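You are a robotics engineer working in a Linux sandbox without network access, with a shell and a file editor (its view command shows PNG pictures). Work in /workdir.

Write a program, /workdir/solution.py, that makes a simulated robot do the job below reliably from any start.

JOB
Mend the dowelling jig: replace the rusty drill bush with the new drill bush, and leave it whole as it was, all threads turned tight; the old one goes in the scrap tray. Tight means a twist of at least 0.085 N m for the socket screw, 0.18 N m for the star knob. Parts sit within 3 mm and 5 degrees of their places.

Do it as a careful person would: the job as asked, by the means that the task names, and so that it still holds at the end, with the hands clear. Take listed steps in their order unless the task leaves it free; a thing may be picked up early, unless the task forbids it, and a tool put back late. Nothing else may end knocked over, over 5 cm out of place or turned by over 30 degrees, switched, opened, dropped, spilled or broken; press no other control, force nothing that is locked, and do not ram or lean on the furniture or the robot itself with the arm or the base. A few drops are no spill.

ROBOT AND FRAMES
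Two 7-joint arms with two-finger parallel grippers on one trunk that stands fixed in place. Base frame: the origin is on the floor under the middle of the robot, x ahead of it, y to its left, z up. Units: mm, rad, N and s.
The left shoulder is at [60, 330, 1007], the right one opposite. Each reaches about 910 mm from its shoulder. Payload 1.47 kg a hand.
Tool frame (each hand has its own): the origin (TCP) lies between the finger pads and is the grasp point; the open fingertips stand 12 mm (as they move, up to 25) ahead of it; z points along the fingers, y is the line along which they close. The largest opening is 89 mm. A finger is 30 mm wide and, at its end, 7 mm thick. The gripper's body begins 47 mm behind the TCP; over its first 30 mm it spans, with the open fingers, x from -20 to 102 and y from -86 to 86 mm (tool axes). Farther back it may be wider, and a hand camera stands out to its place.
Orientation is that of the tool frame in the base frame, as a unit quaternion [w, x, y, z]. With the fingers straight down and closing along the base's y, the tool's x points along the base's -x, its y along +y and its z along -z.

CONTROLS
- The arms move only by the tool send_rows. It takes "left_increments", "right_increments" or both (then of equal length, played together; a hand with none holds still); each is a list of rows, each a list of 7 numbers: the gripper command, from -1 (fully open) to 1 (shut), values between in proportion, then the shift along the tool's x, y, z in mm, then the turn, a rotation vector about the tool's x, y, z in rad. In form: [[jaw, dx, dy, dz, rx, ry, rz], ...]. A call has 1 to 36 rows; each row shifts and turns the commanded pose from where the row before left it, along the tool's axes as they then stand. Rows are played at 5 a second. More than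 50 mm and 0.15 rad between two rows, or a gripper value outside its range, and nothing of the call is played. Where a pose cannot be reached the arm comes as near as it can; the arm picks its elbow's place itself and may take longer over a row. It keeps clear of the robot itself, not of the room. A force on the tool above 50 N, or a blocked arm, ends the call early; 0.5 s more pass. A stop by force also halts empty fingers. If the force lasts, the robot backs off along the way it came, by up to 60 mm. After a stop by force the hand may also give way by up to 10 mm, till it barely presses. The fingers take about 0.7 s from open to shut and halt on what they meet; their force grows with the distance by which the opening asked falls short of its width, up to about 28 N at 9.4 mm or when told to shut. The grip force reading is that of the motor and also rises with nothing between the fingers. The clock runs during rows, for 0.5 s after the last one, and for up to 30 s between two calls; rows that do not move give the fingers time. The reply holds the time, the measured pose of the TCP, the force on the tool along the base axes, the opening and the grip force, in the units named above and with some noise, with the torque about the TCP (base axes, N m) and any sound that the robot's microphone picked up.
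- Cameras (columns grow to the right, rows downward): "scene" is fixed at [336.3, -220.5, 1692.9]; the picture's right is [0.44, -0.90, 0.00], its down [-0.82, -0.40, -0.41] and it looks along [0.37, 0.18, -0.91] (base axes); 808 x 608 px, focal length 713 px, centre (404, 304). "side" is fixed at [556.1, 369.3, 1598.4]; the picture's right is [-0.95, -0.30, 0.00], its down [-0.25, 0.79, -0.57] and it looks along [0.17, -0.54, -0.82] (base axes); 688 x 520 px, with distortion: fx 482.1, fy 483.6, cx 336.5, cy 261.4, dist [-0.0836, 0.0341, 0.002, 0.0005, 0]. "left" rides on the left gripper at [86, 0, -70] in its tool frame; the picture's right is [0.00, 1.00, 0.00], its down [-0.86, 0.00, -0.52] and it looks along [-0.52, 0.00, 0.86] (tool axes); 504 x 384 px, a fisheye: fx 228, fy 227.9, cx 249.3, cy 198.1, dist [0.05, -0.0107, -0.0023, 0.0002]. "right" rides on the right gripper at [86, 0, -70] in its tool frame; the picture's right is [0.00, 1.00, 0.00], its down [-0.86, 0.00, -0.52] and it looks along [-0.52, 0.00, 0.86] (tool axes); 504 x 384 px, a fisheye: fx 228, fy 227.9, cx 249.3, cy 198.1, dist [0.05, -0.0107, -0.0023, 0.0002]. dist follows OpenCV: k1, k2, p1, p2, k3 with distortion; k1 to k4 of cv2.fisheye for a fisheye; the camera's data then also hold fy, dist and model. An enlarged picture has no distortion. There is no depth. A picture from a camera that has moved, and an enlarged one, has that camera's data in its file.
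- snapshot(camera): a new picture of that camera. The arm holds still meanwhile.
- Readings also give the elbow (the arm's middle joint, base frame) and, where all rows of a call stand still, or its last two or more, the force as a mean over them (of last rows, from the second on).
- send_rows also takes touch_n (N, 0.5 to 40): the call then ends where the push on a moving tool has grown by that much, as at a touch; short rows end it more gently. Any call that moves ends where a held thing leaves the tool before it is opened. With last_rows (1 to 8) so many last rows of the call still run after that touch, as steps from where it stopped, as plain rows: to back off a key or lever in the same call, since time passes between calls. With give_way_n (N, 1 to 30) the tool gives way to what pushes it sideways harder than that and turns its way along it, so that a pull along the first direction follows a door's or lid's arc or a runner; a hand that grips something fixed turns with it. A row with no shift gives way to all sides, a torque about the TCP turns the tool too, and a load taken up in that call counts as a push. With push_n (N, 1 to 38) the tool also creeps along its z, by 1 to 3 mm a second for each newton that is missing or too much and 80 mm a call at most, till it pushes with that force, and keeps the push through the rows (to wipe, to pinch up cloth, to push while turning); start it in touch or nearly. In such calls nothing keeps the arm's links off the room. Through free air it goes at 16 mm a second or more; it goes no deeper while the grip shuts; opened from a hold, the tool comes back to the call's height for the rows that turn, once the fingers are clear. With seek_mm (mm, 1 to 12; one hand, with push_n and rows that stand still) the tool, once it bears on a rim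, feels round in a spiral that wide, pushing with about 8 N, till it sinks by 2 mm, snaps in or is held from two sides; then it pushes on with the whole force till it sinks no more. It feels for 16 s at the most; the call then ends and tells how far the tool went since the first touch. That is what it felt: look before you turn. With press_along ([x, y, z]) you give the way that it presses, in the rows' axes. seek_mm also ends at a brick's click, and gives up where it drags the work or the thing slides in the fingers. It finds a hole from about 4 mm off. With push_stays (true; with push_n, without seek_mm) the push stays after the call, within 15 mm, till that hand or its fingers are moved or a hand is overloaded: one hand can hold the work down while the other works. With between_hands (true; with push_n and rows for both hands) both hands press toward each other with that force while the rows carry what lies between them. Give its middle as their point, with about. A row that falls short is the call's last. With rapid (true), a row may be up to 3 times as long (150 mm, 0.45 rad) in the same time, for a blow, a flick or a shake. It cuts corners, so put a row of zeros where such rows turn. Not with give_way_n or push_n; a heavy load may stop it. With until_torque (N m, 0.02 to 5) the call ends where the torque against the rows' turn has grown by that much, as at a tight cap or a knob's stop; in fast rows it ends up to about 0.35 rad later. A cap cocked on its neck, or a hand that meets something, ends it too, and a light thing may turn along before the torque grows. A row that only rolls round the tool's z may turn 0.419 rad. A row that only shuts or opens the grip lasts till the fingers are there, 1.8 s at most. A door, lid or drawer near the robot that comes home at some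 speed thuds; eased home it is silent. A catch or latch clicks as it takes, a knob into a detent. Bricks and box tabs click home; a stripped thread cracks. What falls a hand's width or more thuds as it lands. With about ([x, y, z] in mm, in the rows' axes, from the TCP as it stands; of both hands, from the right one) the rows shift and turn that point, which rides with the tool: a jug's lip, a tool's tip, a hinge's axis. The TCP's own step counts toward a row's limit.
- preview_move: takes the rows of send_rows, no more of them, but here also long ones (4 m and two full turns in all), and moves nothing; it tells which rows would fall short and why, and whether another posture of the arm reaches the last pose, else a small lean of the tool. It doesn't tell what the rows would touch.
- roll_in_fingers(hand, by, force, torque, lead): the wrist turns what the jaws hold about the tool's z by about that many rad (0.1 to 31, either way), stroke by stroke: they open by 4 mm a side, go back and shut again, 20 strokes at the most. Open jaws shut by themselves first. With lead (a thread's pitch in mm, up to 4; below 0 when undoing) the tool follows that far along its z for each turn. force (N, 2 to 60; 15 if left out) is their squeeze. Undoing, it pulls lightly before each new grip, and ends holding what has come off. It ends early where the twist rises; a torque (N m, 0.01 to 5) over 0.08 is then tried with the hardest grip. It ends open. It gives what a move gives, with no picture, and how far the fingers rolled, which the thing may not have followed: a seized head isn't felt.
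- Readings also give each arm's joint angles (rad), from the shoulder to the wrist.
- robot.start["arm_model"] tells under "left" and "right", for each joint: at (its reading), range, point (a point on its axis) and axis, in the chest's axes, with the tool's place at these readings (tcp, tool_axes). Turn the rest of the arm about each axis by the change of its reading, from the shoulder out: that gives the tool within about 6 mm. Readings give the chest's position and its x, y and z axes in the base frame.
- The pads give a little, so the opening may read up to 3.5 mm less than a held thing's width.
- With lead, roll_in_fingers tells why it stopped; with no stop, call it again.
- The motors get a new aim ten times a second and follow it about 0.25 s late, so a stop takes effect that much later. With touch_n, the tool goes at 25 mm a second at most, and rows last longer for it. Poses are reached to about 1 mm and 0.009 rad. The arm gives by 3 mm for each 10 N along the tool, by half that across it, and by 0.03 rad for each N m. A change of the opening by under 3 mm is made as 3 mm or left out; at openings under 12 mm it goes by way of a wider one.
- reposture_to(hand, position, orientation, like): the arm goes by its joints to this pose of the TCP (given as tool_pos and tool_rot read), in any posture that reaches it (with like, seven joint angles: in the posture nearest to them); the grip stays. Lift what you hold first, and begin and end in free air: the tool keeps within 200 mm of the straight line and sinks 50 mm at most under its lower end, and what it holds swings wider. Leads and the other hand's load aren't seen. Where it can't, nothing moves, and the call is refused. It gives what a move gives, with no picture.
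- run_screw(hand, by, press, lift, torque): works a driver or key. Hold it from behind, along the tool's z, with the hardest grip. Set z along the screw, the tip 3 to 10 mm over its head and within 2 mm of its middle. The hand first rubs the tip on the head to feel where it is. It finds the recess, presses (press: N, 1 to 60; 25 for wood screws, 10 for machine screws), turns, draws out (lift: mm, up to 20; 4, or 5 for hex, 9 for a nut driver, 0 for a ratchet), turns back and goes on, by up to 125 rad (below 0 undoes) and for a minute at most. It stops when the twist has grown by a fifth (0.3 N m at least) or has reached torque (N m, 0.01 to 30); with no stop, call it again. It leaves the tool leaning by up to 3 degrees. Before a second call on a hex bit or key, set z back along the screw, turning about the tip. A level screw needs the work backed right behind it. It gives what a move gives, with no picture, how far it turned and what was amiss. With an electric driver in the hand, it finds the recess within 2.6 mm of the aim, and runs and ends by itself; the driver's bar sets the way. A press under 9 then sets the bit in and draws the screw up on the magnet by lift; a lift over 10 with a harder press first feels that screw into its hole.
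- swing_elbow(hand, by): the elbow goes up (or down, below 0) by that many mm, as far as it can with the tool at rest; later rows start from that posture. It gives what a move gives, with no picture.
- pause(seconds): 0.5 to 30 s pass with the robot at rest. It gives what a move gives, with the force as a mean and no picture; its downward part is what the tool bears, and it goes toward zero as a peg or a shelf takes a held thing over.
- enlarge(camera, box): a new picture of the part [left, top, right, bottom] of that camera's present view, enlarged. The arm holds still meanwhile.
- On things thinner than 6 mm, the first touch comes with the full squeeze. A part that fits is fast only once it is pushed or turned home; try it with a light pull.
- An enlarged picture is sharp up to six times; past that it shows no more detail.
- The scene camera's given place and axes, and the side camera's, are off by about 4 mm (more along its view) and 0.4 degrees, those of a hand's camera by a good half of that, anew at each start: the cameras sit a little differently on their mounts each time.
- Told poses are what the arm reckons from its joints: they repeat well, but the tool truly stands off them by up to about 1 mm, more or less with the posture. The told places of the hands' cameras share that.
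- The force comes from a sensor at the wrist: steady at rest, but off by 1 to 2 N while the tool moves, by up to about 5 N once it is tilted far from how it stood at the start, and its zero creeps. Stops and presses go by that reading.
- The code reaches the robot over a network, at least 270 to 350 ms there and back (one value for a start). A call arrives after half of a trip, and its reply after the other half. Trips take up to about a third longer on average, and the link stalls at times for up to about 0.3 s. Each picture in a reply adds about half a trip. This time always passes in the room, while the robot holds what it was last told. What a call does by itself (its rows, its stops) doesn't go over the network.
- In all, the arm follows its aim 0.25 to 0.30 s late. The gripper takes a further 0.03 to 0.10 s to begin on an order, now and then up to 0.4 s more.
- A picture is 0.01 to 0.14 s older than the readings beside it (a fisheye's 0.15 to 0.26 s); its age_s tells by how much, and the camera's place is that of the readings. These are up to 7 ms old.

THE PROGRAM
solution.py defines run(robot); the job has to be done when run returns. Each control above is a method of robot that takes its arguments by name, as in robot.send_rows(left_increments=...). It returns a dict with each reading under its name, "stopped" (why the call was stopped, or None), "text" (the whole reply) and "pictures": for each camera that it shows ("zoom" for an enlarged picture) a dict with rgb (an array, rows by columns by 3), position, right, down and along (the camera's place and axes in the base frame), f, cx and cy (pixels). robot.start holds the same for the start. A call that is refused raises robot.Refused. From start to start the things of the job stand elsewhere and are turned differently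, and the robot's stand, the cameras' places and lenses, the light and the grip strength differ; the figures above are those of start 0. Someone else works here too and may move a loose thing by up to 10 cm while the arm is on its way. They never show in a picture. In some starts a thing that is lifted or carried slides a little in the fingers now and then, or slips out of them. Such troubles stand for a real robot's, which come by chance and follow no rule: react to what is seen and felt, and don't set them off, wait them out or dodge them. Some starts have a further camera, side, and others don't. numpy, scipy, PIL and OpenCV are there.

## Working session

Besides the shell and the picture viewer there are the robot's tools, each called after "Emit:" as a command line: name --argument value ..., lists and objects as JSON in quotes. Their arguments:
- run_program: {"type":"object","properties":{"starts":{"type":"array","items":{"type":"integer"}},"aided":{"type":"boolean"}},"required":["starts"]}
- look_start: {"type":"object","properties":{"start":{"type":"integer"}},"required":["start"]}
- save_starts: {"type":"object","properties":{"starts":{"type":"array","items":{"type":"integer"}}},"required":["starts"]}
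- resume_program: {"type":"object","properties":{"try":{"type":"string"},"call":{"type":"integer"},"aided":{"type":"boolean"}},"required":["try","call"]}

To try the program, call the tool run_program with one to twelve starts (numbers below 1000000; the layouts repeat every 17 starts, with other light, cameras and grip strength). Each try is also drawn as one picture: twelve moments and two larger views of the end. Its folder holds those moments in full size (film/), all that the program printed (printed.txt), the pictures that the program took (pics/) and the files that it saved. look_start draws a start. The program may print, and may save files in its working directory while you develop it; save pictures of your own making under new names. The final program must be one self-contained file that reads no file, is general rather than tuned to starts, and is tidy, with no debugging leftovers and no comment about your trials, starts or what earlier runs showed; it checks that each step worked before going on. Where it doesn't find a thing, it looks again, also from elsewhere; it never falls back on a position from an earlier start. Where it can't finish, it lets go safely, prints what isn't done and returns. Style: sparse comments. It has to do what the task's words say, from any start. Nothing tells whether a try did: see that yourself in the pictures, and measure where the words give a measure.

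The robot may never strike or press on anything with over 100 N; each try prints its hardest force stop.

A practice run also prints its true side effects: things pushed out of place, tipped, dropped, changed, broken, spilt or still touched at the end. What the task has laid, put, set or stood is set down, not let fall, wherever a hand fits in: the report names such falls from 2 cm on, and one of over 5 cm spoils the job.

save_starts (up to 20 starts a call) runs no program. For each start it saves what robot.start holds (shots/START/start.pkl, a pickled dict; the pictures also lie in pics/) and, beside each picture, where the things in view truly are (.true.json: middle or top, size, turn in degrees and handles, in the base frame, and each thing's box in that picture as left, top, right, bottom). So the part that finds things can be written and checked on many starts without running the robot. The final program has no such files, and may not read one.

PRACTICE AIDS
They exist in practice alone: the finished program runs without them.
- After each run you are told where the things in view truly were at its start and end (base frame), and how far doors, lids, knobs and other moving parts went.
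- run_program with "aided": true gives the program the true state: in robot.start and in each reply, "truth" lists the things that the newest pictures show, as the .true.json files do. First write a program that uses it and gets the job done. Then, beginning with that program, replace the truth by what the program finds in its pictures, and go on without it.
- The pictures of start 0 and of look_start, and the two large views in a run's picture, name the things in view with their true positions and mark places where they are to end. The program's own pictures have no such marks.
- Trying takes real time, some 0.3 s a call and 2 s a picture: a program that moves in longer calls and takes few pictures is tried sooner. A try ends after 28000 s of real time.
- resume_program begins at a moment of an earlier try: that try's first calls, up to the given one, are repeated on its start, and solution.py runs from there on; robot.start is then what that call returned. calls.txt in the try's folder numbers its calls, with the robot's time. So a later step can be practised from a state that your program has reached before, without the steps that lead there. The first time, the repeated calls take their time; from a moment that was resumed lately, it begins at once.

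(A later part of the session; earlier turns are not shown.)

```bash
cd /workdir; cat src/f_hands.py
```

```text
# ---------------------------------------------------------------- handling things

LEANS = np.radians(np.arange(-180, 180, 10))


class Plan:
    """An arm, its grasp in the part's frame, the part's goal, and by how much the grasp is too shallow."""

    def __init__(self, arm, grip, grasp, goal, shallow):
        self.arm, self.grip, self.grasp, self.goal, self.shallow = arm, grip, grasp, goal, shallow


class Handler(Bench):
    """Finds, takes, carries and puts down."""
    SAFE = MAT + 120    # an empty hand travels above this

    def parking(self, arm):
        return arm.posed(arm.shoulder * [1, 1, 0] + [520, -210 * arm.side, 980])

    def park(self, arm):
        if apart(arm.pose, self.parking(arm)) > 30:
            self.travel(arm, self.parking(arm))

    def leave(self):
        self.park(self.right)
        self.park(self.left)

    def hand(self, arm, opening=0):
        points = hand_points(round(max(arm.width, opening)))
        if arm.held:
            points = np.vstack([points, carry(arm.held.offset, self.figure(arm.held).skin)])
        return points

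    def go(self, arm, goal, opening=0):
        self.park(self.left if arm is self.right else self.right)
        self.travel(arm, goal, 0 if arm.held else opening)

    def travel(self, arm, goal, opening=0):
        """Rise, pass over whatever is in the way and come down; a load is carried low, slowly and by feel."""
        relief, points, start = self.relief(), self.hand(arm, opening), arm.pose
        poses = [start] + arm.between(start, goal, 9, 0.046)
        over = 10 if arm.held else 12
        need = np.array([T[2, 3] + over - relief.clearance(points, T, 12) for T in poses])
        need = np.array([need[max(i - 2, 0):i + 3].max() for i in range(len(need))])
        if not arm.held and norm(goal[:2, 3] - start[:2, 3]) > 30:
            need = np.maximum(need, self.SAFE)
        index = np.arange(len(poses))
        level = np.linspace(start[2, 3], goal[2, 3], len(poses))
        if arm.held:
            level = np.maximum(start[2, 3] - 9 * index, goal[2, 3] - 9 * index[::-1]).clip(level.min())
        heights = np.maximum(level, (need - 9 * abs(index[:, None] - index)).max(1))
        route = [raised(poses[i], heights[i] - poses[i][2, 3]) for i in sorted({*index[::3], index[-1]})]
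        rows = []
        if heights[0] > start[2, 3] + 0.01:
            rows = arm.rows_through(arm.between(start, route[0], 25, 0.1)) + arm.rest_rows()
        if opening:
            arm.set_jaw(opening)
        rows += arm.rows_through(route[1:], route[0])
        if heights[-1] > goal[2, 3] + 0.01:
            rows += arm.rest_rows() + arm.rows_through(arm.between(route[-1], goal, 20, 0.1), route[-1])
        arm.arrive(arm.send(rows, touch_n=8) if arm.held else arm.send(rows), goal)

    def clear_over(self, arm, T):
        """A pose, raised as far as the hand and its load need to be clear of things."""
        return raised(T, max(10.5 - self.relief().clearance(self.hand(arm), T, 12), 0))

    @staticmethod
    def lookout(point, height, arms, roll=0.0, back=60):
        """An arm, and its pose for a look at a point with the fingers about so far short of it."""
        for short, lean in sorted(grid(spread(-40, 200, 20), (0, 0.36)), key=lambda w: abs(w[0] - back) + 130 * w[1]):
            for arm in arms:
                pos = carry(arm.posed((*point[:2], height), roll), (-short, 0, 0))
                T = arm.posed(pos, roll, unit(lean * arm.outward(pos, -UP) - UP))
                if arm.spare(T) > 15 and norm((pos - arm.shoulder)[:2]) > 470 + 250 * lean:
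                    return arm, T
        return None, None

    def arms_for(self, point):
        near = self.right.spare(self.right.posed((*point[:2], MAT + 150))) > -40
        return [self.right, self.left] if near or point[1] < 0 else [self.left, self.right]

    def see(self, arm, part):
        """Measure a part from where the hand is."""
        part = self.root(part)
        if not (self.measure(arm, part, 8, 0.12) or self.measure(arm, part, 24, 0.3)):
            part.lost = True
            raise Trouble(f'the {part.name} is not where it was')

    def measure(self, arm, part, radius, turn):
        outline = carry(part.pose, self.figure(part).skin)
        view = self.zoom(arm, self.around(outline, radius), part)
        rating, T = self.match(view, part, part.pose, radius, turn, STANDING if part.seated else FLAT)
        if rating > SURE:
            part.pose = T
        return rating > SURE

    def refine(self, arm, part):
        """A close look at one part of the jig; gives whether it is there."""
        view = self.zoom(arm, self.around(carry(part.pose, part.shape.skin), 6), part)
        ways = FLAT if part.period else SHIFT
        poses = [part.pose]
        if part is self.plate and part.seated:       # loose, it may tip over the edges of the bushes' collars
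            poses += [self.body.pose @ part.seat[1] @ frame(roll=-tip) for tip in (0, 0.05, 0.1)]
        T = max((fit([view], part.shape, T, ways, 2.0) for T in poses), key=lambda T: view.score(part.shape, T))
        if view.score(part.shape, T) > 0.4:
            part.pose = T
            return True
        return False

    def search(self, part):
        """Look for a part near its last place, then farther off and from other sides."""
        self.leave()
        self.follow_board()
        middle = np.array([*carry(part.pose, part.middle)[:2], MAT])
        tiles = middle + 230 * np.array([(0, -1, 0), (0, 1, 0), (1, 0, 0), (-1, 0, 0), (0, -2, 0)])
        looks = [(middle, source) for source in ('scene', 0.0, 'side', 2.0, -2.0)]
        for centre, source in looks + [(tile, source) for source in ('scene', 0.0) for tile in tiles]:
            if source in self.fixed:
                self.leave()
            elif isinstance(source, str):
                continue
            else:
                source, T = self.lookout(centre, MAT + 230, self.arms_for(centre), source, 0)
                if source is None:
                    continue
                self.go(source, T, 89)
            view = self.zoom(source, self.around(centre[None], 130), part)
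            for rating, T in self.scan(view, part, centre, 130, centre is middle and source != 'scene')[:2]:
                if rating > 0.45 and self.confirm(part, T):
                    return
        raise Trouble(f'the {part.name} was not found')

    def guesses(self, part, T, relief):
        """How a part may lie about a pose: fallen straight from it, a little cocked, or in any posture."""
        middle, low = carry(T, part.middle), carry(T, part.shape.skin)[:, 2].min()
        turns = [(0, 0, 0)] + [0.2 * way * T[:3, axis] for way in (-1, 1) for axis in (0, 1) if part.seat]
        poses = [twist(-drop * UP, turn, middle) @ T for drop in spread(0, max(low - MAT, 0), 4) for turn in turns]
        floors = set(relief.under(self.around(middle[None], 14)).clip(max=low + 10)) | {min(relief.under(middle), MAT)}
        postures = part.postures(7 / np.ptp(part.shape.skin, axis=0).max(), floors, MAT)
        return poses + [part.resting(rest, middle[:2], yaw, floor) for rest, yaw, floor in postures]

    def confirm(self, part, near):
        """Tell from close by how a part lies about a pose; off the floor, that takes more than one side."""
        shape, relief, views, poses = self.figure(part), self.relief(part), [], []
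        points, middle = carry(near, shape.skin), carry(near, part.middle)
        guesses = self.guesses(part, near, relief)
        box = self.around(np.vstack([carry(T, shape.skin[::9]) for T in guesses[::5]]), 14)

        def freely(T, reach):
            return fit(views, shape, fit(views, shape, T, FREE, reach, part.middle), FREE, 3, part.middle)

        def merit(T):
            ratings = sorted(self.rate(view, part, shape, fit([view], shape, T, SHIFT, 1)) for view in views)
            sunk = carry(T, part.shape.skin)[:, 2].min() < min(relief.under(carry(T, part.middle)), MAT) - 3
            return np.mean(ratings[-2:]) - 0.1 * (sunk or relief.clearance(part.shape.skin, T, 4) > 3)
        for roll in (0.0, 2.0, -2.0):
            arm, goal = self.lookout(middle, max(points[:, 2].max() + 45, MAT + 150), self.arms_for(middle), roll, 0)
            if arm is None:
                continue
            self.go(arm, goal, 89)
            view = self.zoom(arm, box, part)
            views.append(view)
            poses += [fit([view], shape, T, FLAT, 3) for _, T in view.sweep(shape, guesses, 16, 1.8)[:24]]
            fitted = poses if len(views) == 1 else [freely(T, reach) for T in poses for reach in (4, 8)]
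            rating, T = max(((merit(T), T) for T in fitted), key=lambda f: f[0], default=(0, near))
            if rating > 0.8 and (len(views) > 1 or carry(T, part.shape.skin)[:, 2].min() < MAT + 1):
                break
        if views and rating > SURE + (0.1 if len(views) == 1 else 0.03):
            self.adopt(part, T)
        return not part.lost

    def adopt(self, part, T):
        """Take a lost part to be at a pose: caught in its seat, in one of its rests, or propped up."""
        if part.period and tilt_of(T) < 0.5:
            T = T @ frame(yaw=part.period * round(wrap(yaw_of(part.pose) - yaw_of(T)) / part.period))
        part.pose, part.lost = T, False
        if part.caught():
            return part.attach(part.seat[0])
        laid = self.laid(part)
        if norm(laid[2, :3] - T[2, :3]) < 0.12 and abs(carry(laid - T, part.middle)[2]) < 3:
            part.pose = laid

    def find(self, part):
        part = self.root(part)
        if part.lost:
            part.attach(None)
            if not self.confirm(part, part.pose):
                self.search(part)

    def inspect(self, arm):
        """Measure how the held part sits in the fingers; of the upright key, the tip counts."""
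        if arm.held is self.key and tilt_of(self.key.pose) < 0.3:
            seen = self.fit_tip(arm) or self.fit_held(arm) and self.fit_tip(arm)
        else:
            seen = self.fit_held(arm)
        if not seen:
            raise Trouble(f'the {arm.held.name} sits badly in the fingers')

    def fit_held(self, arm):
        """A held part slides along the fingers and pivots between them; seldom does it slide across."""
        part, point = arm.held, arm.held_grip.point
        shape, turns = self.figure(part), np.kron(np.eye(2), arm.pose[:3, :3])
        for pivot, across, ways in ((0.3, 0, turns[:, 1:]), (0.7, 0, turns[:, 1:]), (0.3, 12, turns)):
            view = self.zoom(arm, self.around(carry(part.pose, shape.skin), 30 * pivot + across), part)
            poses = [arm.pose @ twist([0, 0, dz], [0, turn, 0], carry(part.offset, point)) @ part.offset
                     for dz, turn in grid(spread(-12, 12, 1.5), spread(-pivot, pivot, 0.05))]
            found = view.sweep(shape, poses, across, 2.0)[:5]
            poses = [fit([view], shape, T, ways, 1.5, point) for T in [part.pose] + [T for _, T in found]]
            ratings = [view.score(shape, T) - 0.03 * norm(carry(T - part.pose, point)) ** 0.5 for T in poses]
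            if max(ratings) > SURE:
                part.pose = poses[np.argmax(ratings)]
                return True
        return False

    def fit_tip(self, arm):
        key, shape = self.key, key_tip_shape()
        for radius in (6, 20):
            view = self.zoom(arm, self.around(carry(key.pose, [(0, 0, -4), (0, 0, 30)]), radius + 3), key)
            pivot = carry(key.pose, arm.held_grip.point)
            poses = [twist([0, 0, 0], arm.pose[:3, 1] * a, pivot) @ key.pose for a in spread(-radius, radius, 4) / 100]
            for _, T in view.sweep(shape, poses, 2.8, 0.4)[:1]:
                T = fit([view], shape, T, SHIFT, 0.8)
                if view.score(shape, T) > SURE:
                    turn = np.cross(unit(key.pose[:3, 3] - pivot), unit(T[:3, 3] - pivot))
                    key.pose = twist([0, 0, 0], turn, pivot) @ key.pose
                    return True
        return False

    @staticmethod
    def grasps(part, arm, leans, roll, most_cant):
        """(cost, grip, heading, lean) for the ways that a hand can come at a part, best first."""
        found = []
        for rank, grip in enumerate(part.grips):
            for heading, lean in grid(grip.headings, leans):
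                T = part.pose @ grip.tool(heading, lean)
                slope, cant = np.arccos(np.clip(-T[2, 2], -1, 1)), abs(T[2, 1])
                if slope < 0.92 and cant < most_cant and arm.reaches(T, 45):
                    cost = 12 * slope + 20 * cant + 3 * rank + abs(arm.roll(T) - roll) + arm.strain(T)
                    found.append((cost, grip, heading, lean))
        return sorted(found, key=lambda f: f[0])

    @staticmethod
    def crowding(grip, T, relief):
        """A cost that grows as things come close to the hand; infinite where it does not fit."""
        cost = np.inf
        for margin in (1, 2, 3, 4):
            if any(relief.clearance(hand_points(width), T, margin) < 0.5 for width in (grip.opening, grip.width)):
                break
            cost = 2.0 * (4 - margin)
        return cost

    def best_goal(self, arm, grip, grasp, goals, relief, roll=0.0, least=np.inf):
        best = None
        for cost, goal in goals:
            if cost >= least:
                break
            T = goal @ grasp
            cost += 0.5 * abs(arm.roll(T) - roll) + 6 * np.arccos(np.clip(-T[2, 2], -1, 1)) + arm.strain(T)
            if cost < least and T[2, 2] < -0.6 and arm.reaches(T, 30):
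                cost += self.crowding(grip, T, relief)
                if cost < least:
                    best, least = goal, cost
        return least, best

    def plan(self, part, goals, arms, leans=(0.0,), roll=0.0, most_cant=0.2):
        """The cheapest arm, grasp and goal with which a part can be taken and put, or None."""
        relief, best, least = self.relief(part), None, np.inf
        for rank, arm in enumerate(arms):
            for cost, grip, heading, lean in self.grasps(part, arm, leans, roll, most_cant):
                cost += 4 * rank
                if cost >= least:
                    break
                depths = spread(min(grip.depth, 3.5), grip.depth, 1)[::-1]
                for depth, aside in grid(depths, [0, 7, -7] if abs(lean) > 0.01 else [0]):
                    grasp = grip.tool(heading, lean, depth, aside)
                    crowding = self.crowding(grip, part.pose @ grasp, relief)
                    if crowding < np.inf and grip.spans(part.shape, grasp):
                        cost += crowding + min(grip.depth - depth, 4) / 2
                        more, goal = self.best_goal(arm, grip, grasp, goals, relief, roll, least - cost)
                        if goal is not None:
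                            best, least = Plan(arm, grip, grasp, goal, grip.depth - depth), cost + more
                        break
        return best

    def spots(self, part, rest, height=0):
        """Free places for a part that leave room for the larger ones still on the jig."""
        kept = []
        for larger in (self.plate, self.bar):
            if larger is part:
                break
            if larger.seated:
                kept += [(larger.shape, T) for _, T in self.free_places(larger, np.eye(4), kept)[:1]]
        places = self.free_places(part, rest, kept) or self.free_places(part, rest, [])
        return [(cost, raised(T, height)) for cost, T in places]

    def free_places(self, part, rest, kept):
        """(cost, pose) of places on the mat in easy reach of the right hand, best first."""
        relief, here, found = self.relief(part, kept=kept), part.pose, []
        room = relief.room(MAT)
        places = carry(self.board.pose, grid(spread(-150, 150, 10), spread(-310, 310, 10), [0]))
        reach = norm((places - self.right.shoulder)[:, :2], axis=1)
        places = places[(reach > 490) & (reach < 690) & (room[relief.cells(places)] > 20)]
        outward = unit((places - self.right.shoulder)[:, :2])
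        near_key = np.maximum(130 - norm((places - self.block.pose[:3, 3])[:, :2], axis=1), 0)
        for turn in np.arange(-12, 12) * PI / 12:
            T = part.resting(rest, np.zeros(2), yaw_of(here) + turn, MAT)
            foot = carry(T, part.shape.skin)[::3] * [1, 1, 0]
            free = room[relief.cells(places[:, None] + foot)].min(0)
            cost = (norm((places - here[:3, 3])[:, :2], axis=1) / 40 + abs(turn) * (part.period > 2)
                    + np.maximum(36 - free, 0) / 2.5 + near_key / 10 + 1e3 * (free < 12))
            cost += 8 * (norm(T[:2, 2]) + outward @ T[:2, 2])       # a lying part points its top at the hand
            found += [(cost[i], frame((*places[i, :2], 0)) @ T) for i in np.argsort(cost)[:12] if cost[i] < 1e3]
        return sorted(found, key=lambda f: f[0])

    def approach(self, part, choose):
        """Plan, look from over the part, and bring the open fingers round it; gives the plan."""
        for _ in range(3):
            self.find(part)
            plan = choose()
            if plan is None:
                raise Cramped(part)
            arm, T = plan.arm, part.pose @ plan.grasp
            rise = max(self.SAFE - T[2, 3], 45)
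            while rise > 45 and arm.spare(raised(T, rise)) < 8:
                rise -= 5
            self.go(arm, raised(T, rise), max(plan.grip.opening, 60))
            self.see(arm, part)
            if apart(T, part.pose @ plan.grasp) < 10:
                break
        if part is not self.root(part):
            self.refine(arm, part)
        T = part.pose @ plan.grasp
        over = self.clear_of(part, T, 4)
        arm.set_jaw(plan.grip.opening)
        arm.move(over, 20)
        arm.settle(over, within=max(0.7, (plan.grip.opening - plan.grip.width) / 9))
        arm.idle, deeper = arm.force, min(plan.shallow, 3)
        if arm.feel(T @ frame((0, 0, deeper)), 2.5 if deeper else 4) > deeper + 2.5:
            raise Trouble(f'the fingers met something over the {part.name}')
        return plan

    def take(self, part, choose):
        """Grasp a part, and draw it out if it is in its seat."""
        plan = self.approach(part, choose)
        arm, seated = plan.arm, part.seated
        arm.shut(part, plan.grip)
        arm.hold(part, plan.grip)
        if seated:
            if tilt_of(part.pose) > 0.02:
                arm.move(frame(part.pose[:3, 3] + 0.5 * UP, yaw_of(part.pose)) @ inv(part.offset))
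            self.draw_out(arm, part.travel + 4)
        return plan

    def draw_out(self, arm, rise):
        """Lift the held part straight up, easing it where it binds; what is held fast is left."""
        part, low, binds = arm.held, arm.pose, 0
        while binds < 6:
            risen = arm.pose[2, 3] - low[2, 3]
            if risen > rise - 1.5:
                return
            stopped = arm.send(arm.shift_rows(min(rise - risen, 11) * UP, 3), touch_n=5 + 3 * binds)
            load, gain = arm.force - arm.idle, arm.pose[2, 3] - low[2, 3] - risen
            bound = load[2] < -4
            if stopped or bound or gain < 0.5:
                binds += 1 + bound
                arm.send(arm.shift_rows((load * [0.3, 0.3, 0]).clip(-1, 1) - bound * (gain + min(risen, 2)) * UP, 3))
        arm.move(low, 4)
        self.let_go(arm, lost=True)
        raise Stuck(f'the {part.name} is stuck')

    def put(self, arm, goal):
        """Set the held part down by feel."""
        T = goal @ inv(arm.held.offset)
        self.go(arm, raised(T, 17 if arm.held is self.plate else 8))
        room = self.relief().clearance(hand_points(round(arm.width)), T, 1)
        arm.feel(raised(T, -np.clip(room + 2, 0, 12)), 2, 3)
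        self.let_go(arm)

    def let_go(self, arm, parent=None, lost=False):
        part = arm.held
        arm.release(arm.held_grip.opening, parent)
        part.lost = lost
        self.withdraw(arm, part)
        if parent is None and not lost:
            part.pose = self.laid(part)

    def clear_of(self, part, T, gap):
        """A tool pose drawn back along its fingers until their tips are a gap short of the part."""
        points = carry(inv(T) @ part.pose, self.figure(part).skin)
        return T @ frame((0, 0, points[:, 2].min() - tip_ahead(20) - gap))

    def withdraw(self, arm, part):
        arm.move(self.clear_of(part, arm.pose, 12), 15)

    def laid(self, part):
        """A part's pose in the rest that is nearest to how it stands."""
        T = part.pose
        middle = carry(T, part.middle)[:2]
        rest = max(part.rests, key=lambda R: R[2, 2] * T[2, 2] + norm(R[2, :2]) * norm(T[2, :2]))
        yaw = yaw_of(T) if abs(rest[2, 2]) > 0.9 else np.arctan2(T[1, 2], T[0, 2]) - np.arctan2(rest[1, 2], rest[0, 2])
        return part.resting(rest, middle, yaw, min(self.relief(part).under(middle), MAT + 4))

    def set_aside(self, arm):
        """Put the held part on a free place, in the rest that suits the grasp best."""
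        part = arm.held
        for height, rest in product((0, 8), part.rests):
            _, goal = self.best_goal(arm, arm.held_grip, inv(part.offset), self.spots(part, rest, height), self.relief())
            if goal is not None:
                return self.put(arm, goal)
        raise Trouble(f'there is no room for the {part.name}')

    def handy(self, part):
        """Whether a part stands upright and clear on the mat, in reach of the right hand."""
        if part.parent is not None or tilt_of(part.pose) > 0.1:
            return False
        clear = self.relief(part).clearance(part.shape.skin, raised(part.pose, 3), 8) > 0
        return clear and self.plan(part, [(0, part.pose)], [self.right]) is not None

    def shift(self, part, suits=None):
        """Take a part to a free place, as near upright as one grasp can bring it; best to one that suits."""
        def suited(spot):
            here, part.pose = part.pose, spot[1]
            good, part.pose = suits(), here
            return good

        def plans():
            spots, arms = self.spots(part, part.rests[0]), [self.right, self.left]
            if suits:
                yield self.plan(part, list(islice(filter(suited, spots[::2]), 30)), arms, LEANS, most_cant=0.5)
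            yield self.plan(part, spots, [self.right])
            for cant, rest, height in product((0.2, 0.5), part.rests[:3], (0, 8)):
                yield self.plan(part, self.spots(part, rest, height), arms, LEANS, most_cant=cant)
        plan = self.take(part, lambda: next(filter(None, plans()), None))
        self.put(plan.arm, plan.goal)

    def fetch(self, part):
        """Bring a part, however it lies, to stand handy."""
        self.find(part)
        for _ in range(5):
            if self.handy(part):
                return
            self.shift(part)
        raise Trouble(f'the {part.name} could not be stood up')
```

```bash
cd /workdir; sed -n 1,400p src/g_job.py
```

```text
# ---------------------------------------------------------------- threads

class Turner:
    """The hand, turning something about an axis through a point of the tool; threads have a pitch of 1 mm."""

    def __init__(self, arm, about, axis=UP):
        self.arm, self.about, self.axis = arm, about, axis
        self.tare()

    def tare(self):
        self.idle = self.arm.force, self.arm.torque

    @property
    def load(self):
        return self.arm.force - self.idle[0]

    @property
    def twist(self):
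        """The twist that resists a clockwise turn, in N m."""
        lever = self.arm.pose[:3, :3] @ self.about / 1000
        return (self.arm.torque - self.idle[1] - np.cross(lever, self.load)) @ -self.arm.pose[:3, :3] @ self.axis

    def roll(self, angle, most, lead=1.0, **options):
        """Gives the angle that was turned, and whether the twist stopped it."""
        arm, first = self.arm, self.arm.turn
        stopped = arm.send(arm.roll_rows(angle, self.about, lead * angle / (2 * PI), most, self.axis), **options)
        return arm.turn - first, bool(stopped)

    def tighten(self, torque):
        """Turn on in small steps until the twist, read at rest, is reached; gives whether it was."""
        for _ in range(40):
            lack = torque - self.twist
            if lack <= 0:
                return True
            step = min(np.clip(1.5 * lack, 0.03, 0.25), self.arm.ROLL + 0.1 - self.arm.turn)
            if step < 0.02:
                break
            self.roll(step, 0.08)
        return False

    def give_way(self, rate):
        """Move with a load from the side, by so many mm for each newton."""
        self.arm.send(self.arm.shift_rows((self.load * [rate, rate, 0]).clip(-1.5, 1.5)))


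class Thread(Turner):
    """A knob or screw between the fingers, turned stroke by stroke."""

    def __init__(self, arm, part, grip):
        super().__init__(arm, carry(inv(arm.pose), part.pose[:3, 3]) * [1, 0, 0] * (grip.point[0] != 0))
        self.part, self.grip = part, grip
        self.centre = np.append(part.pose[:2, 3], (part.pose @ grip.tool(0))[2, 3])
        # An off-centre grip keeps the fingers clear of the next bush over this much roll.
        free = 2.0 if grip.point[0] else 2 * PI
        self.ends = {way: np.clip(arm.turn + way * free, -arm.ROLL, arm.ROLL) for way in (-1, 1)}

    def regrip(self, way):
        arm = self.arm
        back = self.ends[-way] - arm.turn
        if self.part.period:
            back = self.part.period * np.trunc(back / self.part.period)
        arm.set_jaw(self.grip.opening)
        drop = arm.pose[2, 3] - self.centre[2]
        if arm.send(arm.rest_rows() + arm.roll_rows(back, self.about, drop) + arm.rest_rows(2)):
            raise Trouble(f'the fingers met something beside the {self.part.name}')
        self.tare()
        here = carry(arm.pose, self.about)
        miss, tilt = self.centre - here, np.cross(UP, arm.pose[:3, 2])
        if norm(miss) > 0.9 or norm(tilt) > 0.015:
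            arm.follow([twist(0.8 * miss, tilt, here) @ arm.pose])
        arm.shut(self.part, self.grip)

    def stroke(self, way, most=0.4, **options):
        """Turn as far as the wrist goes; gives the turns made and whether the twist stopped it."""
        part = self.part
        angle, stopped = self.roll(self.ends[way] - self.arm.turn, most, 'push_n' not in options, **options)
        if self.arm.width < self.grip.width - 4:
            raise Trouble(f'the fingers slid off the {part.name}')
        if part.seated:
            height = (part.offset - part.seat[1])[2, 3]
            rise = np.clip(height - angle / (2 * PI), 0, part.travel if part.period else THREAD) - height
            part.offset = raised(part.offset, rise) @ frame(yaw=-angle * (part.period > 0))
        return abs(angle) / (2 * PI), stopped

    def is_free(self):
        """Try with a light pull; the thread's very end lets go only under some load."""
        arm, low, pulled = self.arm, self.arm.pose[2, 3], 0
        for rise, load in ((1, -1.4), (3.5, -2.7)):
            arm.send(arm.shift_rows(3 * UP, 2) + arm.rest_rows(2))
            free, pulled = self.load[2] > load and arm.pose[2, 3] > low + rise, pulled + 3
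            if free or self.load[2] < -4:
                break
        arm.send(arm.shift_rows((0.5 * free - pulled) * UP, 2))
        return free


class Socket(Turner):
    """The held key over a screw's socket, turned stroke by stroke."""
    OFFSETS = [(0, 0), (0.7, 0), (-0.7, 0), (0, 0.7), (0, -0.7), (1.4, 0), (-1.4, 0)]
    PLAY = 0.26         # of the key in the socket, in rad

    def __init__(self, arm, head):
        super().__init__(arm, arm.held.offset[:3, 3], -arm.held.offset[:3, 2])
        self.head, self.way = np.array(head), 1

    @property
    def depth(self):
        return self.head[2] - carry(self.arm.pose, self.about)[2]

    @property
    def inside(self):
        return 2.4 < self.depth < 5.3

    def hover(self, offset=(0, 0)):
        arm, key = self.arm, self.arm.held
        goal = frame(self.head + 2.5 * UP, yaw_of(key.pose)) @ inv(key.offset)
        arm.settle(goal @ frame((*offset, 0)), self.about)
        self.tare()

    def touch(self):
        """Lower the tip until it bears; gives whether it does."""
        way = 6 - self.depth
        return bool(self.arm.send(self.arm.shift_rows(-way * UP, int(way) + 1), touch_n=2))

    def enter(self, way):
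        """Set the key in, with the wrist free to turn that way."""
        arm = self.arm
        for offset in self.OFFSETS:
            self.leave()
            back = PI / 3 * np.trunc((-way * (arm.ROLL - 0.3) - arm.turn) * 3 / PI)
            if back:
                self.roll(back, 0.145, 0)
            self.hover(offset)
            self.touch()
            self.way = way
            for _ in range(3):
                if not self.inside and self.roll(1.15 * way, 0.09, 0, push_n=4, until_torque=0.04)[1]:
                    self.roll(-0.5 * way * self.PLAY, 0.04, 0, push_n=4)
                if self.depth < 0.8:
                    break
            if self.inside:
                return arm.press(6)
        raise Trouble('the key does not find the socket')

    def leave(self):
        """Take the load off the key and draw it out; it binds while it bears on a flank."""
        arm = self.arm
        if self.depth > -1:
            arm.press()
        for turn in (-0.55, 0.2, -0.4, 0.6, -0.2):
            way = self.depth + 2.5
            if way < 1.5:
                return
            if self.depth > 2:
                self.roll(turn * self.way * self.PLAY, 0.08, 0)
                self.give_way(0.3)
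            arm.send(arm.shift_rows(way * UP, int(way) + 1) + arm.rest_rows(2), touch_n=3)
            if self.load[2] < -2:
                self.touch()
        raise Trouble('the key binds in the socket')


# ---------------------------------------------------------------- the job

class Job(Handler):
    SCREW_TORQUE, KNOB_TORQUE = 0.14, 0.26

    def __init__(self, robot):
        super().__init__(robot)
        self.old = self.home = None
        self.turned = {part: 0.0 for part in (self.knob, *self.screws)}
        self.seized, self.freed = set(), set()

    def unfold(self):
        for arm in (self.left, self.right):
            arm.unfold(self.parking(arm))
        self.survey()

    def sight(self, arm, part):
        """Learn how a hand's camera sits, from three sides of a still part."""
        views, poses, tools = [], [], []
        self.find(part)
        way = (part.pose[:3, 3] - arm.shoulder) * [1, 1, 0]
        spot = arm.shoulder + unit(way) * np.clip(norm(way), 480, 670)
        for roll in (-2.1, 0.0, 2.1):
            self.go(arm, arm.posed((*spot[:2], MAT + 146), roll), 89)
            view = self.zoom(arm, self.around(carry(part.pose, self.figure(part).skin), 20), part)
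            rating, T = self.match(view, part, part.pose, 20, 0.15, LEVEL)
            if rating < SURE:
                part.lost = True
                raise Trouble(f'the {part.name} is not where it was')
            views, poses, tools = views + [view], poses + [T], tools + [arm.pose]
        T, mend = calibrate(views, tools, self.figure(part), poses)
        if min(view.score(self.figure(part), T) for view in views) < SURE:
            raise Trouble(f'the views of the {part.name} do not agree')
        arm.mend, bias = frame((0, 0, T[2, 3] - MAT)) @ mend @ arm.mend, arm.bias
        arm.learn_mount()
        part.pose = frame(bias - arm.bias) @ raised(T, MAT - T[2, 3])

    def align(self):
        """Learn the right hand's camera on the jig, and the fixed cameras from it."""
        body = self.body
        self.sight(self.right, body)
        self.leave()
        for camera in self.fixed:
            view = self.zoom(camera, self.around(carry(body.pose, body.shape.skin), 45), body)
            rating, T = self.match(view, body, body.pose, 24, 0.04)
            if rating > SURE:
                self.fixed[camera] = body.pose @ inv(T) @ self.fixed[camera]
        self.place_board(self.locate_board()[0])
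        self.home = body.pose

    def find(self, part):
        before = self.body.pose if self.body.lost and self.home is not None else None
        super().find(part)
        if before is not None:
            self.home = self.body.pose @ inv(before) @ self.home

    def level(self):
        """Learn the right hand's true height by a touch on the knob."""
        arm = self.right
        self.arrange()
        self.go(arm, arm.posed(carry(self.knob.pose, (0, 0, 90))), 89)
        self.see(arm, self.body)
        goal = arm.posed(carry(self.knob.pose, (0, 0, 22 + tip_ahead(14))))
        arm.set_jaw(14)
        arm.move(raised(goal, 8), 15)
        if arm.feel(raised(goal, -7), 1.5, 2.5) < 1:
            raise Trouble('the knob was not felt')
        error = goal[2, 3] - arm.pose[2, 3]
        arm.sag, arm.mend = arm.sag + error, frame((0, 0, error)) @ arm.mend
        arm.move(raised(arm.pose, 12))

    def leeway(self, T):
        """By how much the jig, at this pose, lies within the right hand's reach and clear of the key."""
        points = carry(T, [(*at, 0) for at in (*SCREW_SEATS, STUD)])[:, :2]
        reach = norm(points - self.right.shoulder[:2], axis=1)
        handle = carry(self.block.pose, [(0, y, 0) for y in (-30, 0, 30)])[:, :2]
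        return min(692 - reach.max(), reach.min() - 480, norm(points[:, None] - handle, axis=2).min() - 108)

    def slid(self, move):
        """The jig's pose after a move (x, y, turn)."""
        return twist((*move[:2], 0), move[2] * UP, self.body.pose[:3, 3]) @ self.body.pose

    def move_to(self, T):
        return np.array([*(T - self.body.pose)[:2, 3], wrap(yaw_of(T) - yaw_of(self.body.pose))])

    def drag(self, moves, gap):
        """Slide the jig by one of the moves, given as (cost, move), whose way is clear."""
        body = self.body

        def choose():
            relief = self.relief(body)
            room, foot = relief.room(MAT), body.shape.skin[body.shape.skin[:, 2] < 1]

            def free(move):
                return room[relief.cells(carry(self.slid(move), foot))].min()
            now = free(np.zeros(3))
            goals = ((cost, self.slid(move)) for cost, move in moves()
                     if all(free(move * k) >= min(gap, now + 2 * k * gap - 1) for k in np.linspace(1, 0.125, 8)))
            return self.plan(body, list(islice(goals, 40)), [self.right, self.left])
        plan = self.take(body, choose)
        arm, move = plan.arm, self.move_to(plan.goal)
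        route = [raised(self.slid(move * k), 0.6) @ inv(body.offset)
                 for k in spread(0, 1, 5 / norm(move * [1, 1, 100]))[1:]]
        blocked = False
        while route and not blocked and arm.send(arm.rows_through(route) + arm.rest_rows(3), touch_n=13):
            blocked = norm(arm.force - arm.idle) > 8
            route = route[np.argmin([apart(T, arm.pose) for T in route]) + 1:]
        self.let_go(arm)
        self.see(arm, body)
        if blocked:
            self.leave()
            self.follow_board()
            raise Trouble('the jig does not slide freely')

    def arrange(self):
        """Have the jig where the right hand can work on it."""
        def moves():
            moves = grid(spread(-140, 140, 10), spread(-140, 140, 10), spread(-0.4, 0.4, 0.2))
            for cost, move in sorted(zip(norm(moves * [1, 1, 80], axis=1) / 5, moves), key=lambda f: f[0]):
                if self.leeway(self.slid(move)) > 10:
                    yield cost, move
        self.find(self.body)
        if self.leeway(self.body.pose) < 0:
            self.drag(moves, 10)

    def return_jig(self):
        self.find(self.body)
        if norm(self.move_to(self.home) * [1, 1, 100]) > 25:
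            self.drag(lambda: ((3 * i, self.move_to(self.home) * (1 - i / 10)) for i in range(7)), 3)

    def thread(self, part, way):
        """Bring the fingers round a knob or screw of the jig."""
        self.arrange()
        roll = -2.4 * way if part.period else 0.0
        plan = self.approach(part, lambda: self.plan(part, [(0, part.pose)], [self.right], roll=roll))
        return Thread(self.right, part, plan.grip)

    def undo(self, part):
        """Turn a knob or screw until a pull finds it free; the fingers stay shut on it."""
        thread, again = self.thread(part, -1), part in self.freed
        for _ in range(3 if again else 15):
            thread.regrip(-1)
            self.turned[part] += thread.stroke(-1)[0]
            if self.turned[part] > 4.5 and thread.is_free():
                break
        else:
            if not again:
                self.seized.add(part)
                raise Trouble(f'the {part.name} does not come free')
        part.undone = True
        return thread

    def remove_knob(self):
        arm, knob = self.right, self.knob
        self.find(knob)
        if knob.seated:
            thread = self.undo(knob)
            rise = np.clip(arm.pose[2, 3] - thread.centre[2], 0, 2)
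            height = (self.body.pose @ knob.seat[1])[2, 3] + knob.travel + rise / 2
            knob.pose = frame((*arm.pose[:2, 3], height), yaw_of(arm.pose))
            arm.hold(knob, thread.grip)
            self.draw_out(arm, 11)
            self.see(arm, self.body)
            self.set_aside(arm)
        self.fetch(knob)

    def lift_off(self, part):
        self.find(part)
        if part.seated:
            self.arrange()
        self.fetch(part)

    def free_screws(self):
        for screw in self.screws:
            if screw in self.seized:
                self.crack(screw)
            if not screw.undone:
                self.return_key()
                thread = self.undo(screw)
                self.freed.add(screw)
                self.right.release(thread.grip.opening)
                self.withdraw(self.right, screw)

    def remove_plate(self):
        self.find(self.plate)
        if self.plate.seated:
            self.free_screws()
        try:
            self.lift_off(self.plate)
        except Stuck:
            for screw in self.screws:
                screw.undone, screw.offset = False, raised(screw.seat[1], THREAD)
            raise

    def pick_rusty(self):
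        self.arrange()
        for roll in (0.0, 2.0, -2.0):
            arm, T = self.lookout(self.body.pose[:3, 3], MAT + 140, [self.right], roll)
            if arm is None:
                continue
            self.go(arm, T, 89)
            self.see(arm, self.body)
            view = self.zoom(arm, self.around(carry(self.body.pose, self.body.shape.skin), 5), *self.bushes)
            shares = [view.colour_share(bush.shape, bush.pose, is_brown) for bush in self.bushes]
            if max(shares) > 0.2 + sorted(shares)[1]:
                self.old = self.bushes[np.argmax(shares)]
                self.old.name, self.new.seat = 'rusty bush', self.old.seat
                return
        raise Trouble('no bush looks rusty')

    def scrapped(self):
        self.find(self.old)
        middle = carry(inv(self.tray.pose) @ self.old.pose, (0, 0, 20))
        return self.old.parent is None and (abs(middle) < [38, 50, 35]).all()

    def scrap(self):
        old, tray = self.old, self.tray

        def choose():
            places = grid([-14, 0, 14], [-20, 0, 20], [4])
            goals = [(norm(at[:2]) / 20, tray.pose @ frame(at, yaw)) for at in places for yaw in np.arange(24) * PI / 12]
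            return self.plan(old, sorted(goals, key=lambda f: f[0]), [self.right], LEANS)
        self.find(tray)
        if self.scrapped():
            return
        if old.seated:
            self.arrange()
        elif choose() is None:
            self.fetch(old)
        plan = self.take(old, choose)
        arm, place = plan.arm, inv(tray.pose) @ plan.goal
        self.go(arm, raised(plan.goal @ inv(old.offset), 24))
        self.see(arm, tray)
        self.put(arm, tray.pose @ place)
        self.see(arm, old)
        if not self.scrapped():
```

```bash
cd /workdir; sed -n 400,760p src/g_job.py
```

```text
        if not self.scrapped():
            raise Trouble('the rusty bush is not in the tray')

    def seats(self, part):
        """(cost, pose) of a part in its seat; the key may go in askew, to be taken anew from there."""
        parent, offset = part.seat
        yaws = [(0, yaw) for yaw in np.arange(24) * PI / 12]
        if part.period > 2:
            yaws = [(0, 0)] + [(10, PI)] * (part.period < 4) + [(30, yaw) for _, yaw in yaws if part is self.key]
        return [(cost, parent.pose @ offset @ frame(yaw=yaw)) for cost, yaw in yaws]

    def bring(self, part, leans=LEANS, roll=0.0):
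        """Take a part so that it can be put in its seat."""
        def choose():
            return self.plan(part, self.seats(part), [self.right], leans, roll)
        for _ in range(3):
            if choose():
                break
            self.shift(part, choose)
        return self.take(part, choose).goal

    def aim(self, arm, parent, place, height, short=0.0):
        """Look at the held part and at what takes it, then bring it to a height over its place there."""
        def tool(height):
            return raised(parent.pose @ place, height) @ inv(arm.held.offset)
        hover = tool(height + 12)
        steps = ((-70, 0, 0), (0, 60, 0), (0, -60, 0), (0, 0, 0)) if arm.held is self.plate else ((-25, 0, 0), (0, 0, 0))
        looks = [frame(hover[:3, :3] @ step * [1, 1, 0]) @ hover for step in steps]
        looks = [self.clear_over(arm, T) for T in looks]
        self.go(arm, next((T for T in looks if arm.spare(T) > 8), looks[-1]))
        self.see(arm, parent)
        self.inspect(arm)
        goal = tool(height) @ frame((-short, 0, 0))
        self.travel(arm, self.clear_over(arm, goal))
        arm.settle(raised(goal, (arm.pose - goal)[2, 3]), arm.held.offset[:3, 3], 0.7)
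        if arm.feel(goal, 3) > 2:
            raise Trouble(f'the {arm.held.name} met something over its place')
        return tool

    def insert(self, arm, goal, short=0.0):
        """Slide the held part into its seat, to so much short of home."""
        part, parent = arm.held, arm.held.seat[0]
        place = inv(parent.pose) @ goal
        for _ in range(3):
            tool = self.aim(arm, parent, place, part.travel + 3)
            height = part.travel + 3
            for dx, dy in ((0, 0), (1, 0), (-1, 0), (0, 1), (0, -1)):
                arm.settle(tool(height) @ frame((dx, dy, 0)), part.offset[:3, 3])
                way = arm.pose[2, 3] - tool(short - 3)[2, 3]
                arm.send(arm.shift_rows(-way * UP, int(way / 2.5) + 1), touch_n=4 if short else 8)
                if arm.pose[2, 3] < tool(short + 3)[2, 3]:
                    return
                height = arm.pose[2, 3] - tool(0)[2, 3] + 2
                arm.move(tool(height))
            arm.move(tool(part.travel + 10), 6)
        raise Trouble(f'the {part.name} does not go in')

    def seat(self, arm, goal, short=0.0):
        part, (parent, offset) = arm.held, arm.held.seat
        if part.period:
            offset = inv(parent.pose) @ goal
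        self.insert(arm, goal, short)
        self.let_go(arm, parent)
        part.offset = raised(offset, short)

    def check_seated(self, part):
        """Look from above whether a part sits in its place."""
        arm, expected = self.right, part.pose
        for roll in (arm.turn, 0.0, 2.0):
            _, T = self.lookout(expected[:3, 3], max(MAT + 140, expected[2, 3] + part.shape.skin[:, 2].max() + 50),
                                [arm], roll)
            if T is None:
                continue
            self.go(arm, T, 89)
            self.see(arm, part)
            expected = part.pose
            if part is self.key or self.refine(arm, part) and apart(part.pose, expected) < 3 + (part in self.screws):
                part.pose = expected
                return
            part.pose = expected
        part.attach(None)
        part.lost = True
        raise Trouble(f'the {part.name} is not in its place')

    def install(self, part, short=0.0):
        self.find(part)
        if not part.at_home(short):
            self.arrange()
            self.seat(self.right, self.bring(part), short)
        self.check_seated(part)

    def start_screws(self):
        """Run both screws most of the way down; one alone would lever the plate up."""
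        for screw in self.screws:
            if screw.undone:
                self.install(screw, THREAD)
                thread, turns = self.thread(screw, 1), 0.0
                for _ in range(12):
                    thread.regrip(1)
                    turned = thread.stroke(1, until_torque=0.05)[0]
                    if turns or not thread.is_free():
                        turns += turned
                        thread.centre[2] -= turned
                    if turns > 4:
                        break
                self.right.release(thread.grip.opening)
                self.withdraw(self.right, screw)
                if turns < 3:
                    raise Trouble('a screw does not run down')
                screw.undone = False

    def snug(self, screw, back=0.0):
        """Turn a screw with the fingers until it bears on the plate, then back by an angle."""
        thread = self.thread(screw, 1)
        thread.centre[2] -= max((screw.offset - screw.seat[1])[2, 3] - 0.4, 0)
        for _ in range(6):
            thread.regrip(1)
            if thread.stroke(1, 0.2, until_torque=0.04)[1]:
                thread.roll(0.1, 0.05)
                if thread.twist > 0.03:
                    break
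        if back:
            thread.regrip(-1)
            thread.roll(-back, 0.4)
        screw.offset = screw.seat[1]
        self.right.release(thread.grip.opening)
        self.withdraw(self.right, screw)

    def take_key(self):
        arm, key = self.right, self.key
        if arm.held is not key:
            self.return_key()
            self.take(key, lambda: self.plan(key, [(0, key.pose)], [arm]))

    def gauge_key(self, arm, goal):
        """Learn how far the key has slid in the fingers, by a touch on the top of its block."""
        key = self.key

        def tool(height):
            return raised(goal, key.travel + height) @ inv(key.offset) @ frame((0, 11, 0))
        self.go(arm, tool(18))
        self.inspect(arm)
        arm.move(tool(18))
        longer = arm.feel(tool(-8), 2, 2) - 8
        key.pose = raised(key.pose, -longer)
        arm.move(raised(arm.pose, 12))

    def return_key(self):
        arm, key = self.right, self.key
        for _ in range(4):
            self.find(key)
            if key.at_home():
                return
            if arm.held is key:
                goal = self.best_goal(arm, arm.held_grip, inv(key.offset), self.seats(key), self.relief())[1]
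            else:
                goal = self.bring(key, LEANS[LEANS < 0.01])     # its tip is to be on the camera's side
            if goal is None:
                self.set_aside(arm)
            else:
                self.gauge_key(arm, goal)
                self.seat(arm, goal)
                self.check_seated(key)
        raise Trouble('the key is not back in its block')

    def socket(self, screw, way):
        """Set the key in a screw, with the wrist free to turn that way."""
        arm, key = self.right, self.key
        if not arm.held:
            self.arrange()
        self.take_key()
        yaw = yaw_of(arm.posed(screw.pose[:3, 3] + 130 * UP, -1.9 * way) @ key.offset)
        self.aim(arm, self.body, inv(self.body.pose) @ frame(carry(screw.pose, (0, 0, 26)), yaw), 8, 8)
        if not self.refine(arm, screw):
            raise Trouble('the head of a screw is not seen')
        head = carry(screw.pose, (0, 0, 26))
        # The head's rim tells how far the tip stands out, and with that where the camera has it.
        socket = Socket(arm, head)
        socket.hover((0, 4.2))
        if not socket.touch() or socket.depth > 3:
            raise Trouble('the key does not touch the head')
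        key.pose = raised(key.pose, socket.depth)
        arm.send(arm.shift_rows(3.5 * UP, 2))
        self.inspect(arm)
        socket = Socket(arm, head)
        socket.enter(way)
        return socket

    def crack(self, screw):
        """Loosen with the key a screw that the fingers could not turn."""
        socket = self.socket(screw, -1)
        socket.arm.press(12)        # or the jig would turn along
        socket.roll(-1.5, 0.09, until_torque=0.25)
        socket.leave()
        self.seized.discard(screw)
        self.turned[screw] = 0.5

    def tighten(self, screw):
        for _ in range(4):
            socket = self.socket(screw, 1)
            tight = socket.tighten(self.SCREW_TORQUE)
            socket.leave()
            if tight:
                return
        raise Trouble('a screw does not get tight')

    def start_knob(self):
        """Set the knob on the stud and turn it until a pull finds it held."""
        arm, knob = self.right, self.knob
        self.remove_knob()
        self.arrange()
        goal = self.bring(knob, (0.0,), -2.5)
        for _ in range(4):
            idle = arm.force, arm.torque
            self.insert(arm, goal, knob.travel)
            thread = Thread(arm, knob, arm.held_grip)
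            thread.idle = idle
            thread.stroke(1, push_n=3, until_torque=0.1)
            arm.press()
            if not thread.is_free():
                arm.forget(self.body)
                knob.pose = frame(carry(self.body.pose @ knob.seat[1], 6 * UP), yaw_of(knob.pose))
                knob.undone = False
                return thread
            arm.move(raised(arm.pose, 6))
        raise Trouble('the knob does not take the thread')

    def fit_knob(self):
        arm, knob = self.right, self.knob
        self.find(knob)
        thread = self.thread(knob, 1) if knob.seated and not knob.undone else self.start_knob()
        thread.centre[2] = (self.body.pose @ knob.seat[1] @ thread.grip.tool(0))[2, 3] + 1
        for _ in range(14):
            thread.regrip(1)
            if thread.stroke(1, until_torque=0.08)[1]:
                if arm.turn > 1.5:
                    thread.regrip(1)
                arm.press(14)       # or the jig would turn along
                thread.give_way(0.16)
                tight = thread.tighten(self.KNOB_TORQUE)
                arm.press()
                if tight:
                    break
        else:
            raise Trouble('the knob does not get tight')
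        knob.pose = frame((self.body.pose @ knob.seat[1])[:3, 3], yaw_of(arm.pose))
        arm.release(thread.grip.opening)
        self.withdraw(arm, knob)
        self.check_seated(knob)

    def recover(self):
        """Empty both hands and lift them clear."""
        for arm in (self.right, self.left):
            part = arm.held
            if part is self.body:
                self.let_go(arm)
            elif part:
                self.draw_out(arm, (self.clear_over(arm, arm.pose) - arm.pose)[2, 3])
                self.inspect(arm)
                self.find(self.body)
                if part is self.key:
                    self.return_key()
                else:
                    self.set_aside(arm)
            elif arm.pose[2, 3] < self.SAFE:
                arm.release(arm.width + 6 * (arm.jaw > 0.99))
                arm.move(raised(arm.pose, 40), 10)

    def unload(self):
        """Set down, right where it is, whatever a hand still holds."""
        for arm in (self.right, self.left):
            part = arm.held
            if part:
                arm.feel(raised(arm.pose, BENCH - arm.pose[2, 3]), 4)
                self.let_go(arm, lost=True)

    def make_room(self, part):
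        """Look anew at a part that no grasp fits; if it does lie so, move its nearest neighbour away."""
        def gap(other, T):
            return norm(points[:, None] - carry(T, other.shape.skin[::5])[:, :2], axis=2).min()

        def moves():
            for move in sorted(grid(spread(-90, 90, 15), spread(-90, 90, 15), [0]), key=norm):
                if gap(self.body, self.slid(move)) > gap(self.body, self.body.pose) + 35:
                    yield (norm(move) - min(self.leeway(self.slid(move)), 0)) / 5, move
        before, self.root(part).lost = part.pose, True
        self.find(part)
        points = carry(part.pose, part.shape.skin[::5])[:, :2]
        loose = [p for p in self.known() if p.grips and p.parent is None and not part.rides_on(p)]
        nearest = min(loose, key=lambda p: gap(p, p.pose), default=None)
        if nearest and gap(nearest, nearest.pose) < 70 and norm(carry(part.pose - before, part.middle)) < 5:
            self.drag(moves, 6) if nearest is self.body else self.shift(nearest)
            self.root(part).lost = True

    def steps(self):
        first, second = self.screws
        return [('look over the bench', self.unfold),
                ('measure the jig', self.align),
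                ('measure the left of the board', lambda: self.sight(self.left, self.holder)),
                ('find the new bush', lambda: self.search(self.new)),
                ('feel the height of the jig', self.level),
                ('fetch the new bush', lambda: self.fetch(self.new)),
                ('take the knob off', self.remove_knob),
                ('take the stop bar off', lambda: self.lift_off(self.bar)),
                ('undo the screws', self.free_screws),
                ('take the keeper plate off', self.remove_plate),
                ('tell the rusty bush', self.pick_rusty),
                ('scrap the rusty bush', self.scrap),
                ('fit the new bush', lambda: self.install(self.new)),
                ('fit the keeper plate', lambda: self.install(self.plate)),
                ('run the screws down', self.start_screws),
                ('level the plate', lambda: self.snug(second, 2.8)),
                ('turn the first screw home', lambda: self.snug(first)),
                ('turn the second screw home', lambda: self.snug(second)),
                ('tighten the first screw', lambda: self.tighten(first)),
                ('tighten the second screw', lambda: self.tighten(second)),
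                ('put the key back', self.return_key),
                ('fit the stop bar', lambda: self.install(self.bar)),
                ('fit and tighten the knob', self.fit_knob),
                ('slide the jig back', self.return_jig),
                ('see that the rusty bush is in the tray', self.scrap),
                ('take the hands away', self.leave)]

    @staticmethod
    def attempt(step, tries, mend=lambda why: None):
        for _ in range(tries):
            try:
                step()
                return True
            except Trouble as why:
                print(f'  {why}')
                mend(why)
        return False

    def make_safe(self, why):
        if not self.attempt(self.recover, 3):
            self.attempt(self.unload, 2)

    def mend(self, why):
        self.make_safe(why)
        if isinstance(why, Cramped):
            self.attempt(lambda: self.make_room(why.part), 1, self.make_safe)

    def work(self):
        steps = self.steps()
        for i, (name, step) in enumerate(steps):
            print(name)
            if not self.attempt(step, 8, self.mend):
                print('Not done: ' + ', '.join(name for name, _ in steps[i:]) + '.')
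                self.attempt(self.leave, 1)
                return
        print('The jig is mended.')


def run(robot):
    Job(robot).work()
```

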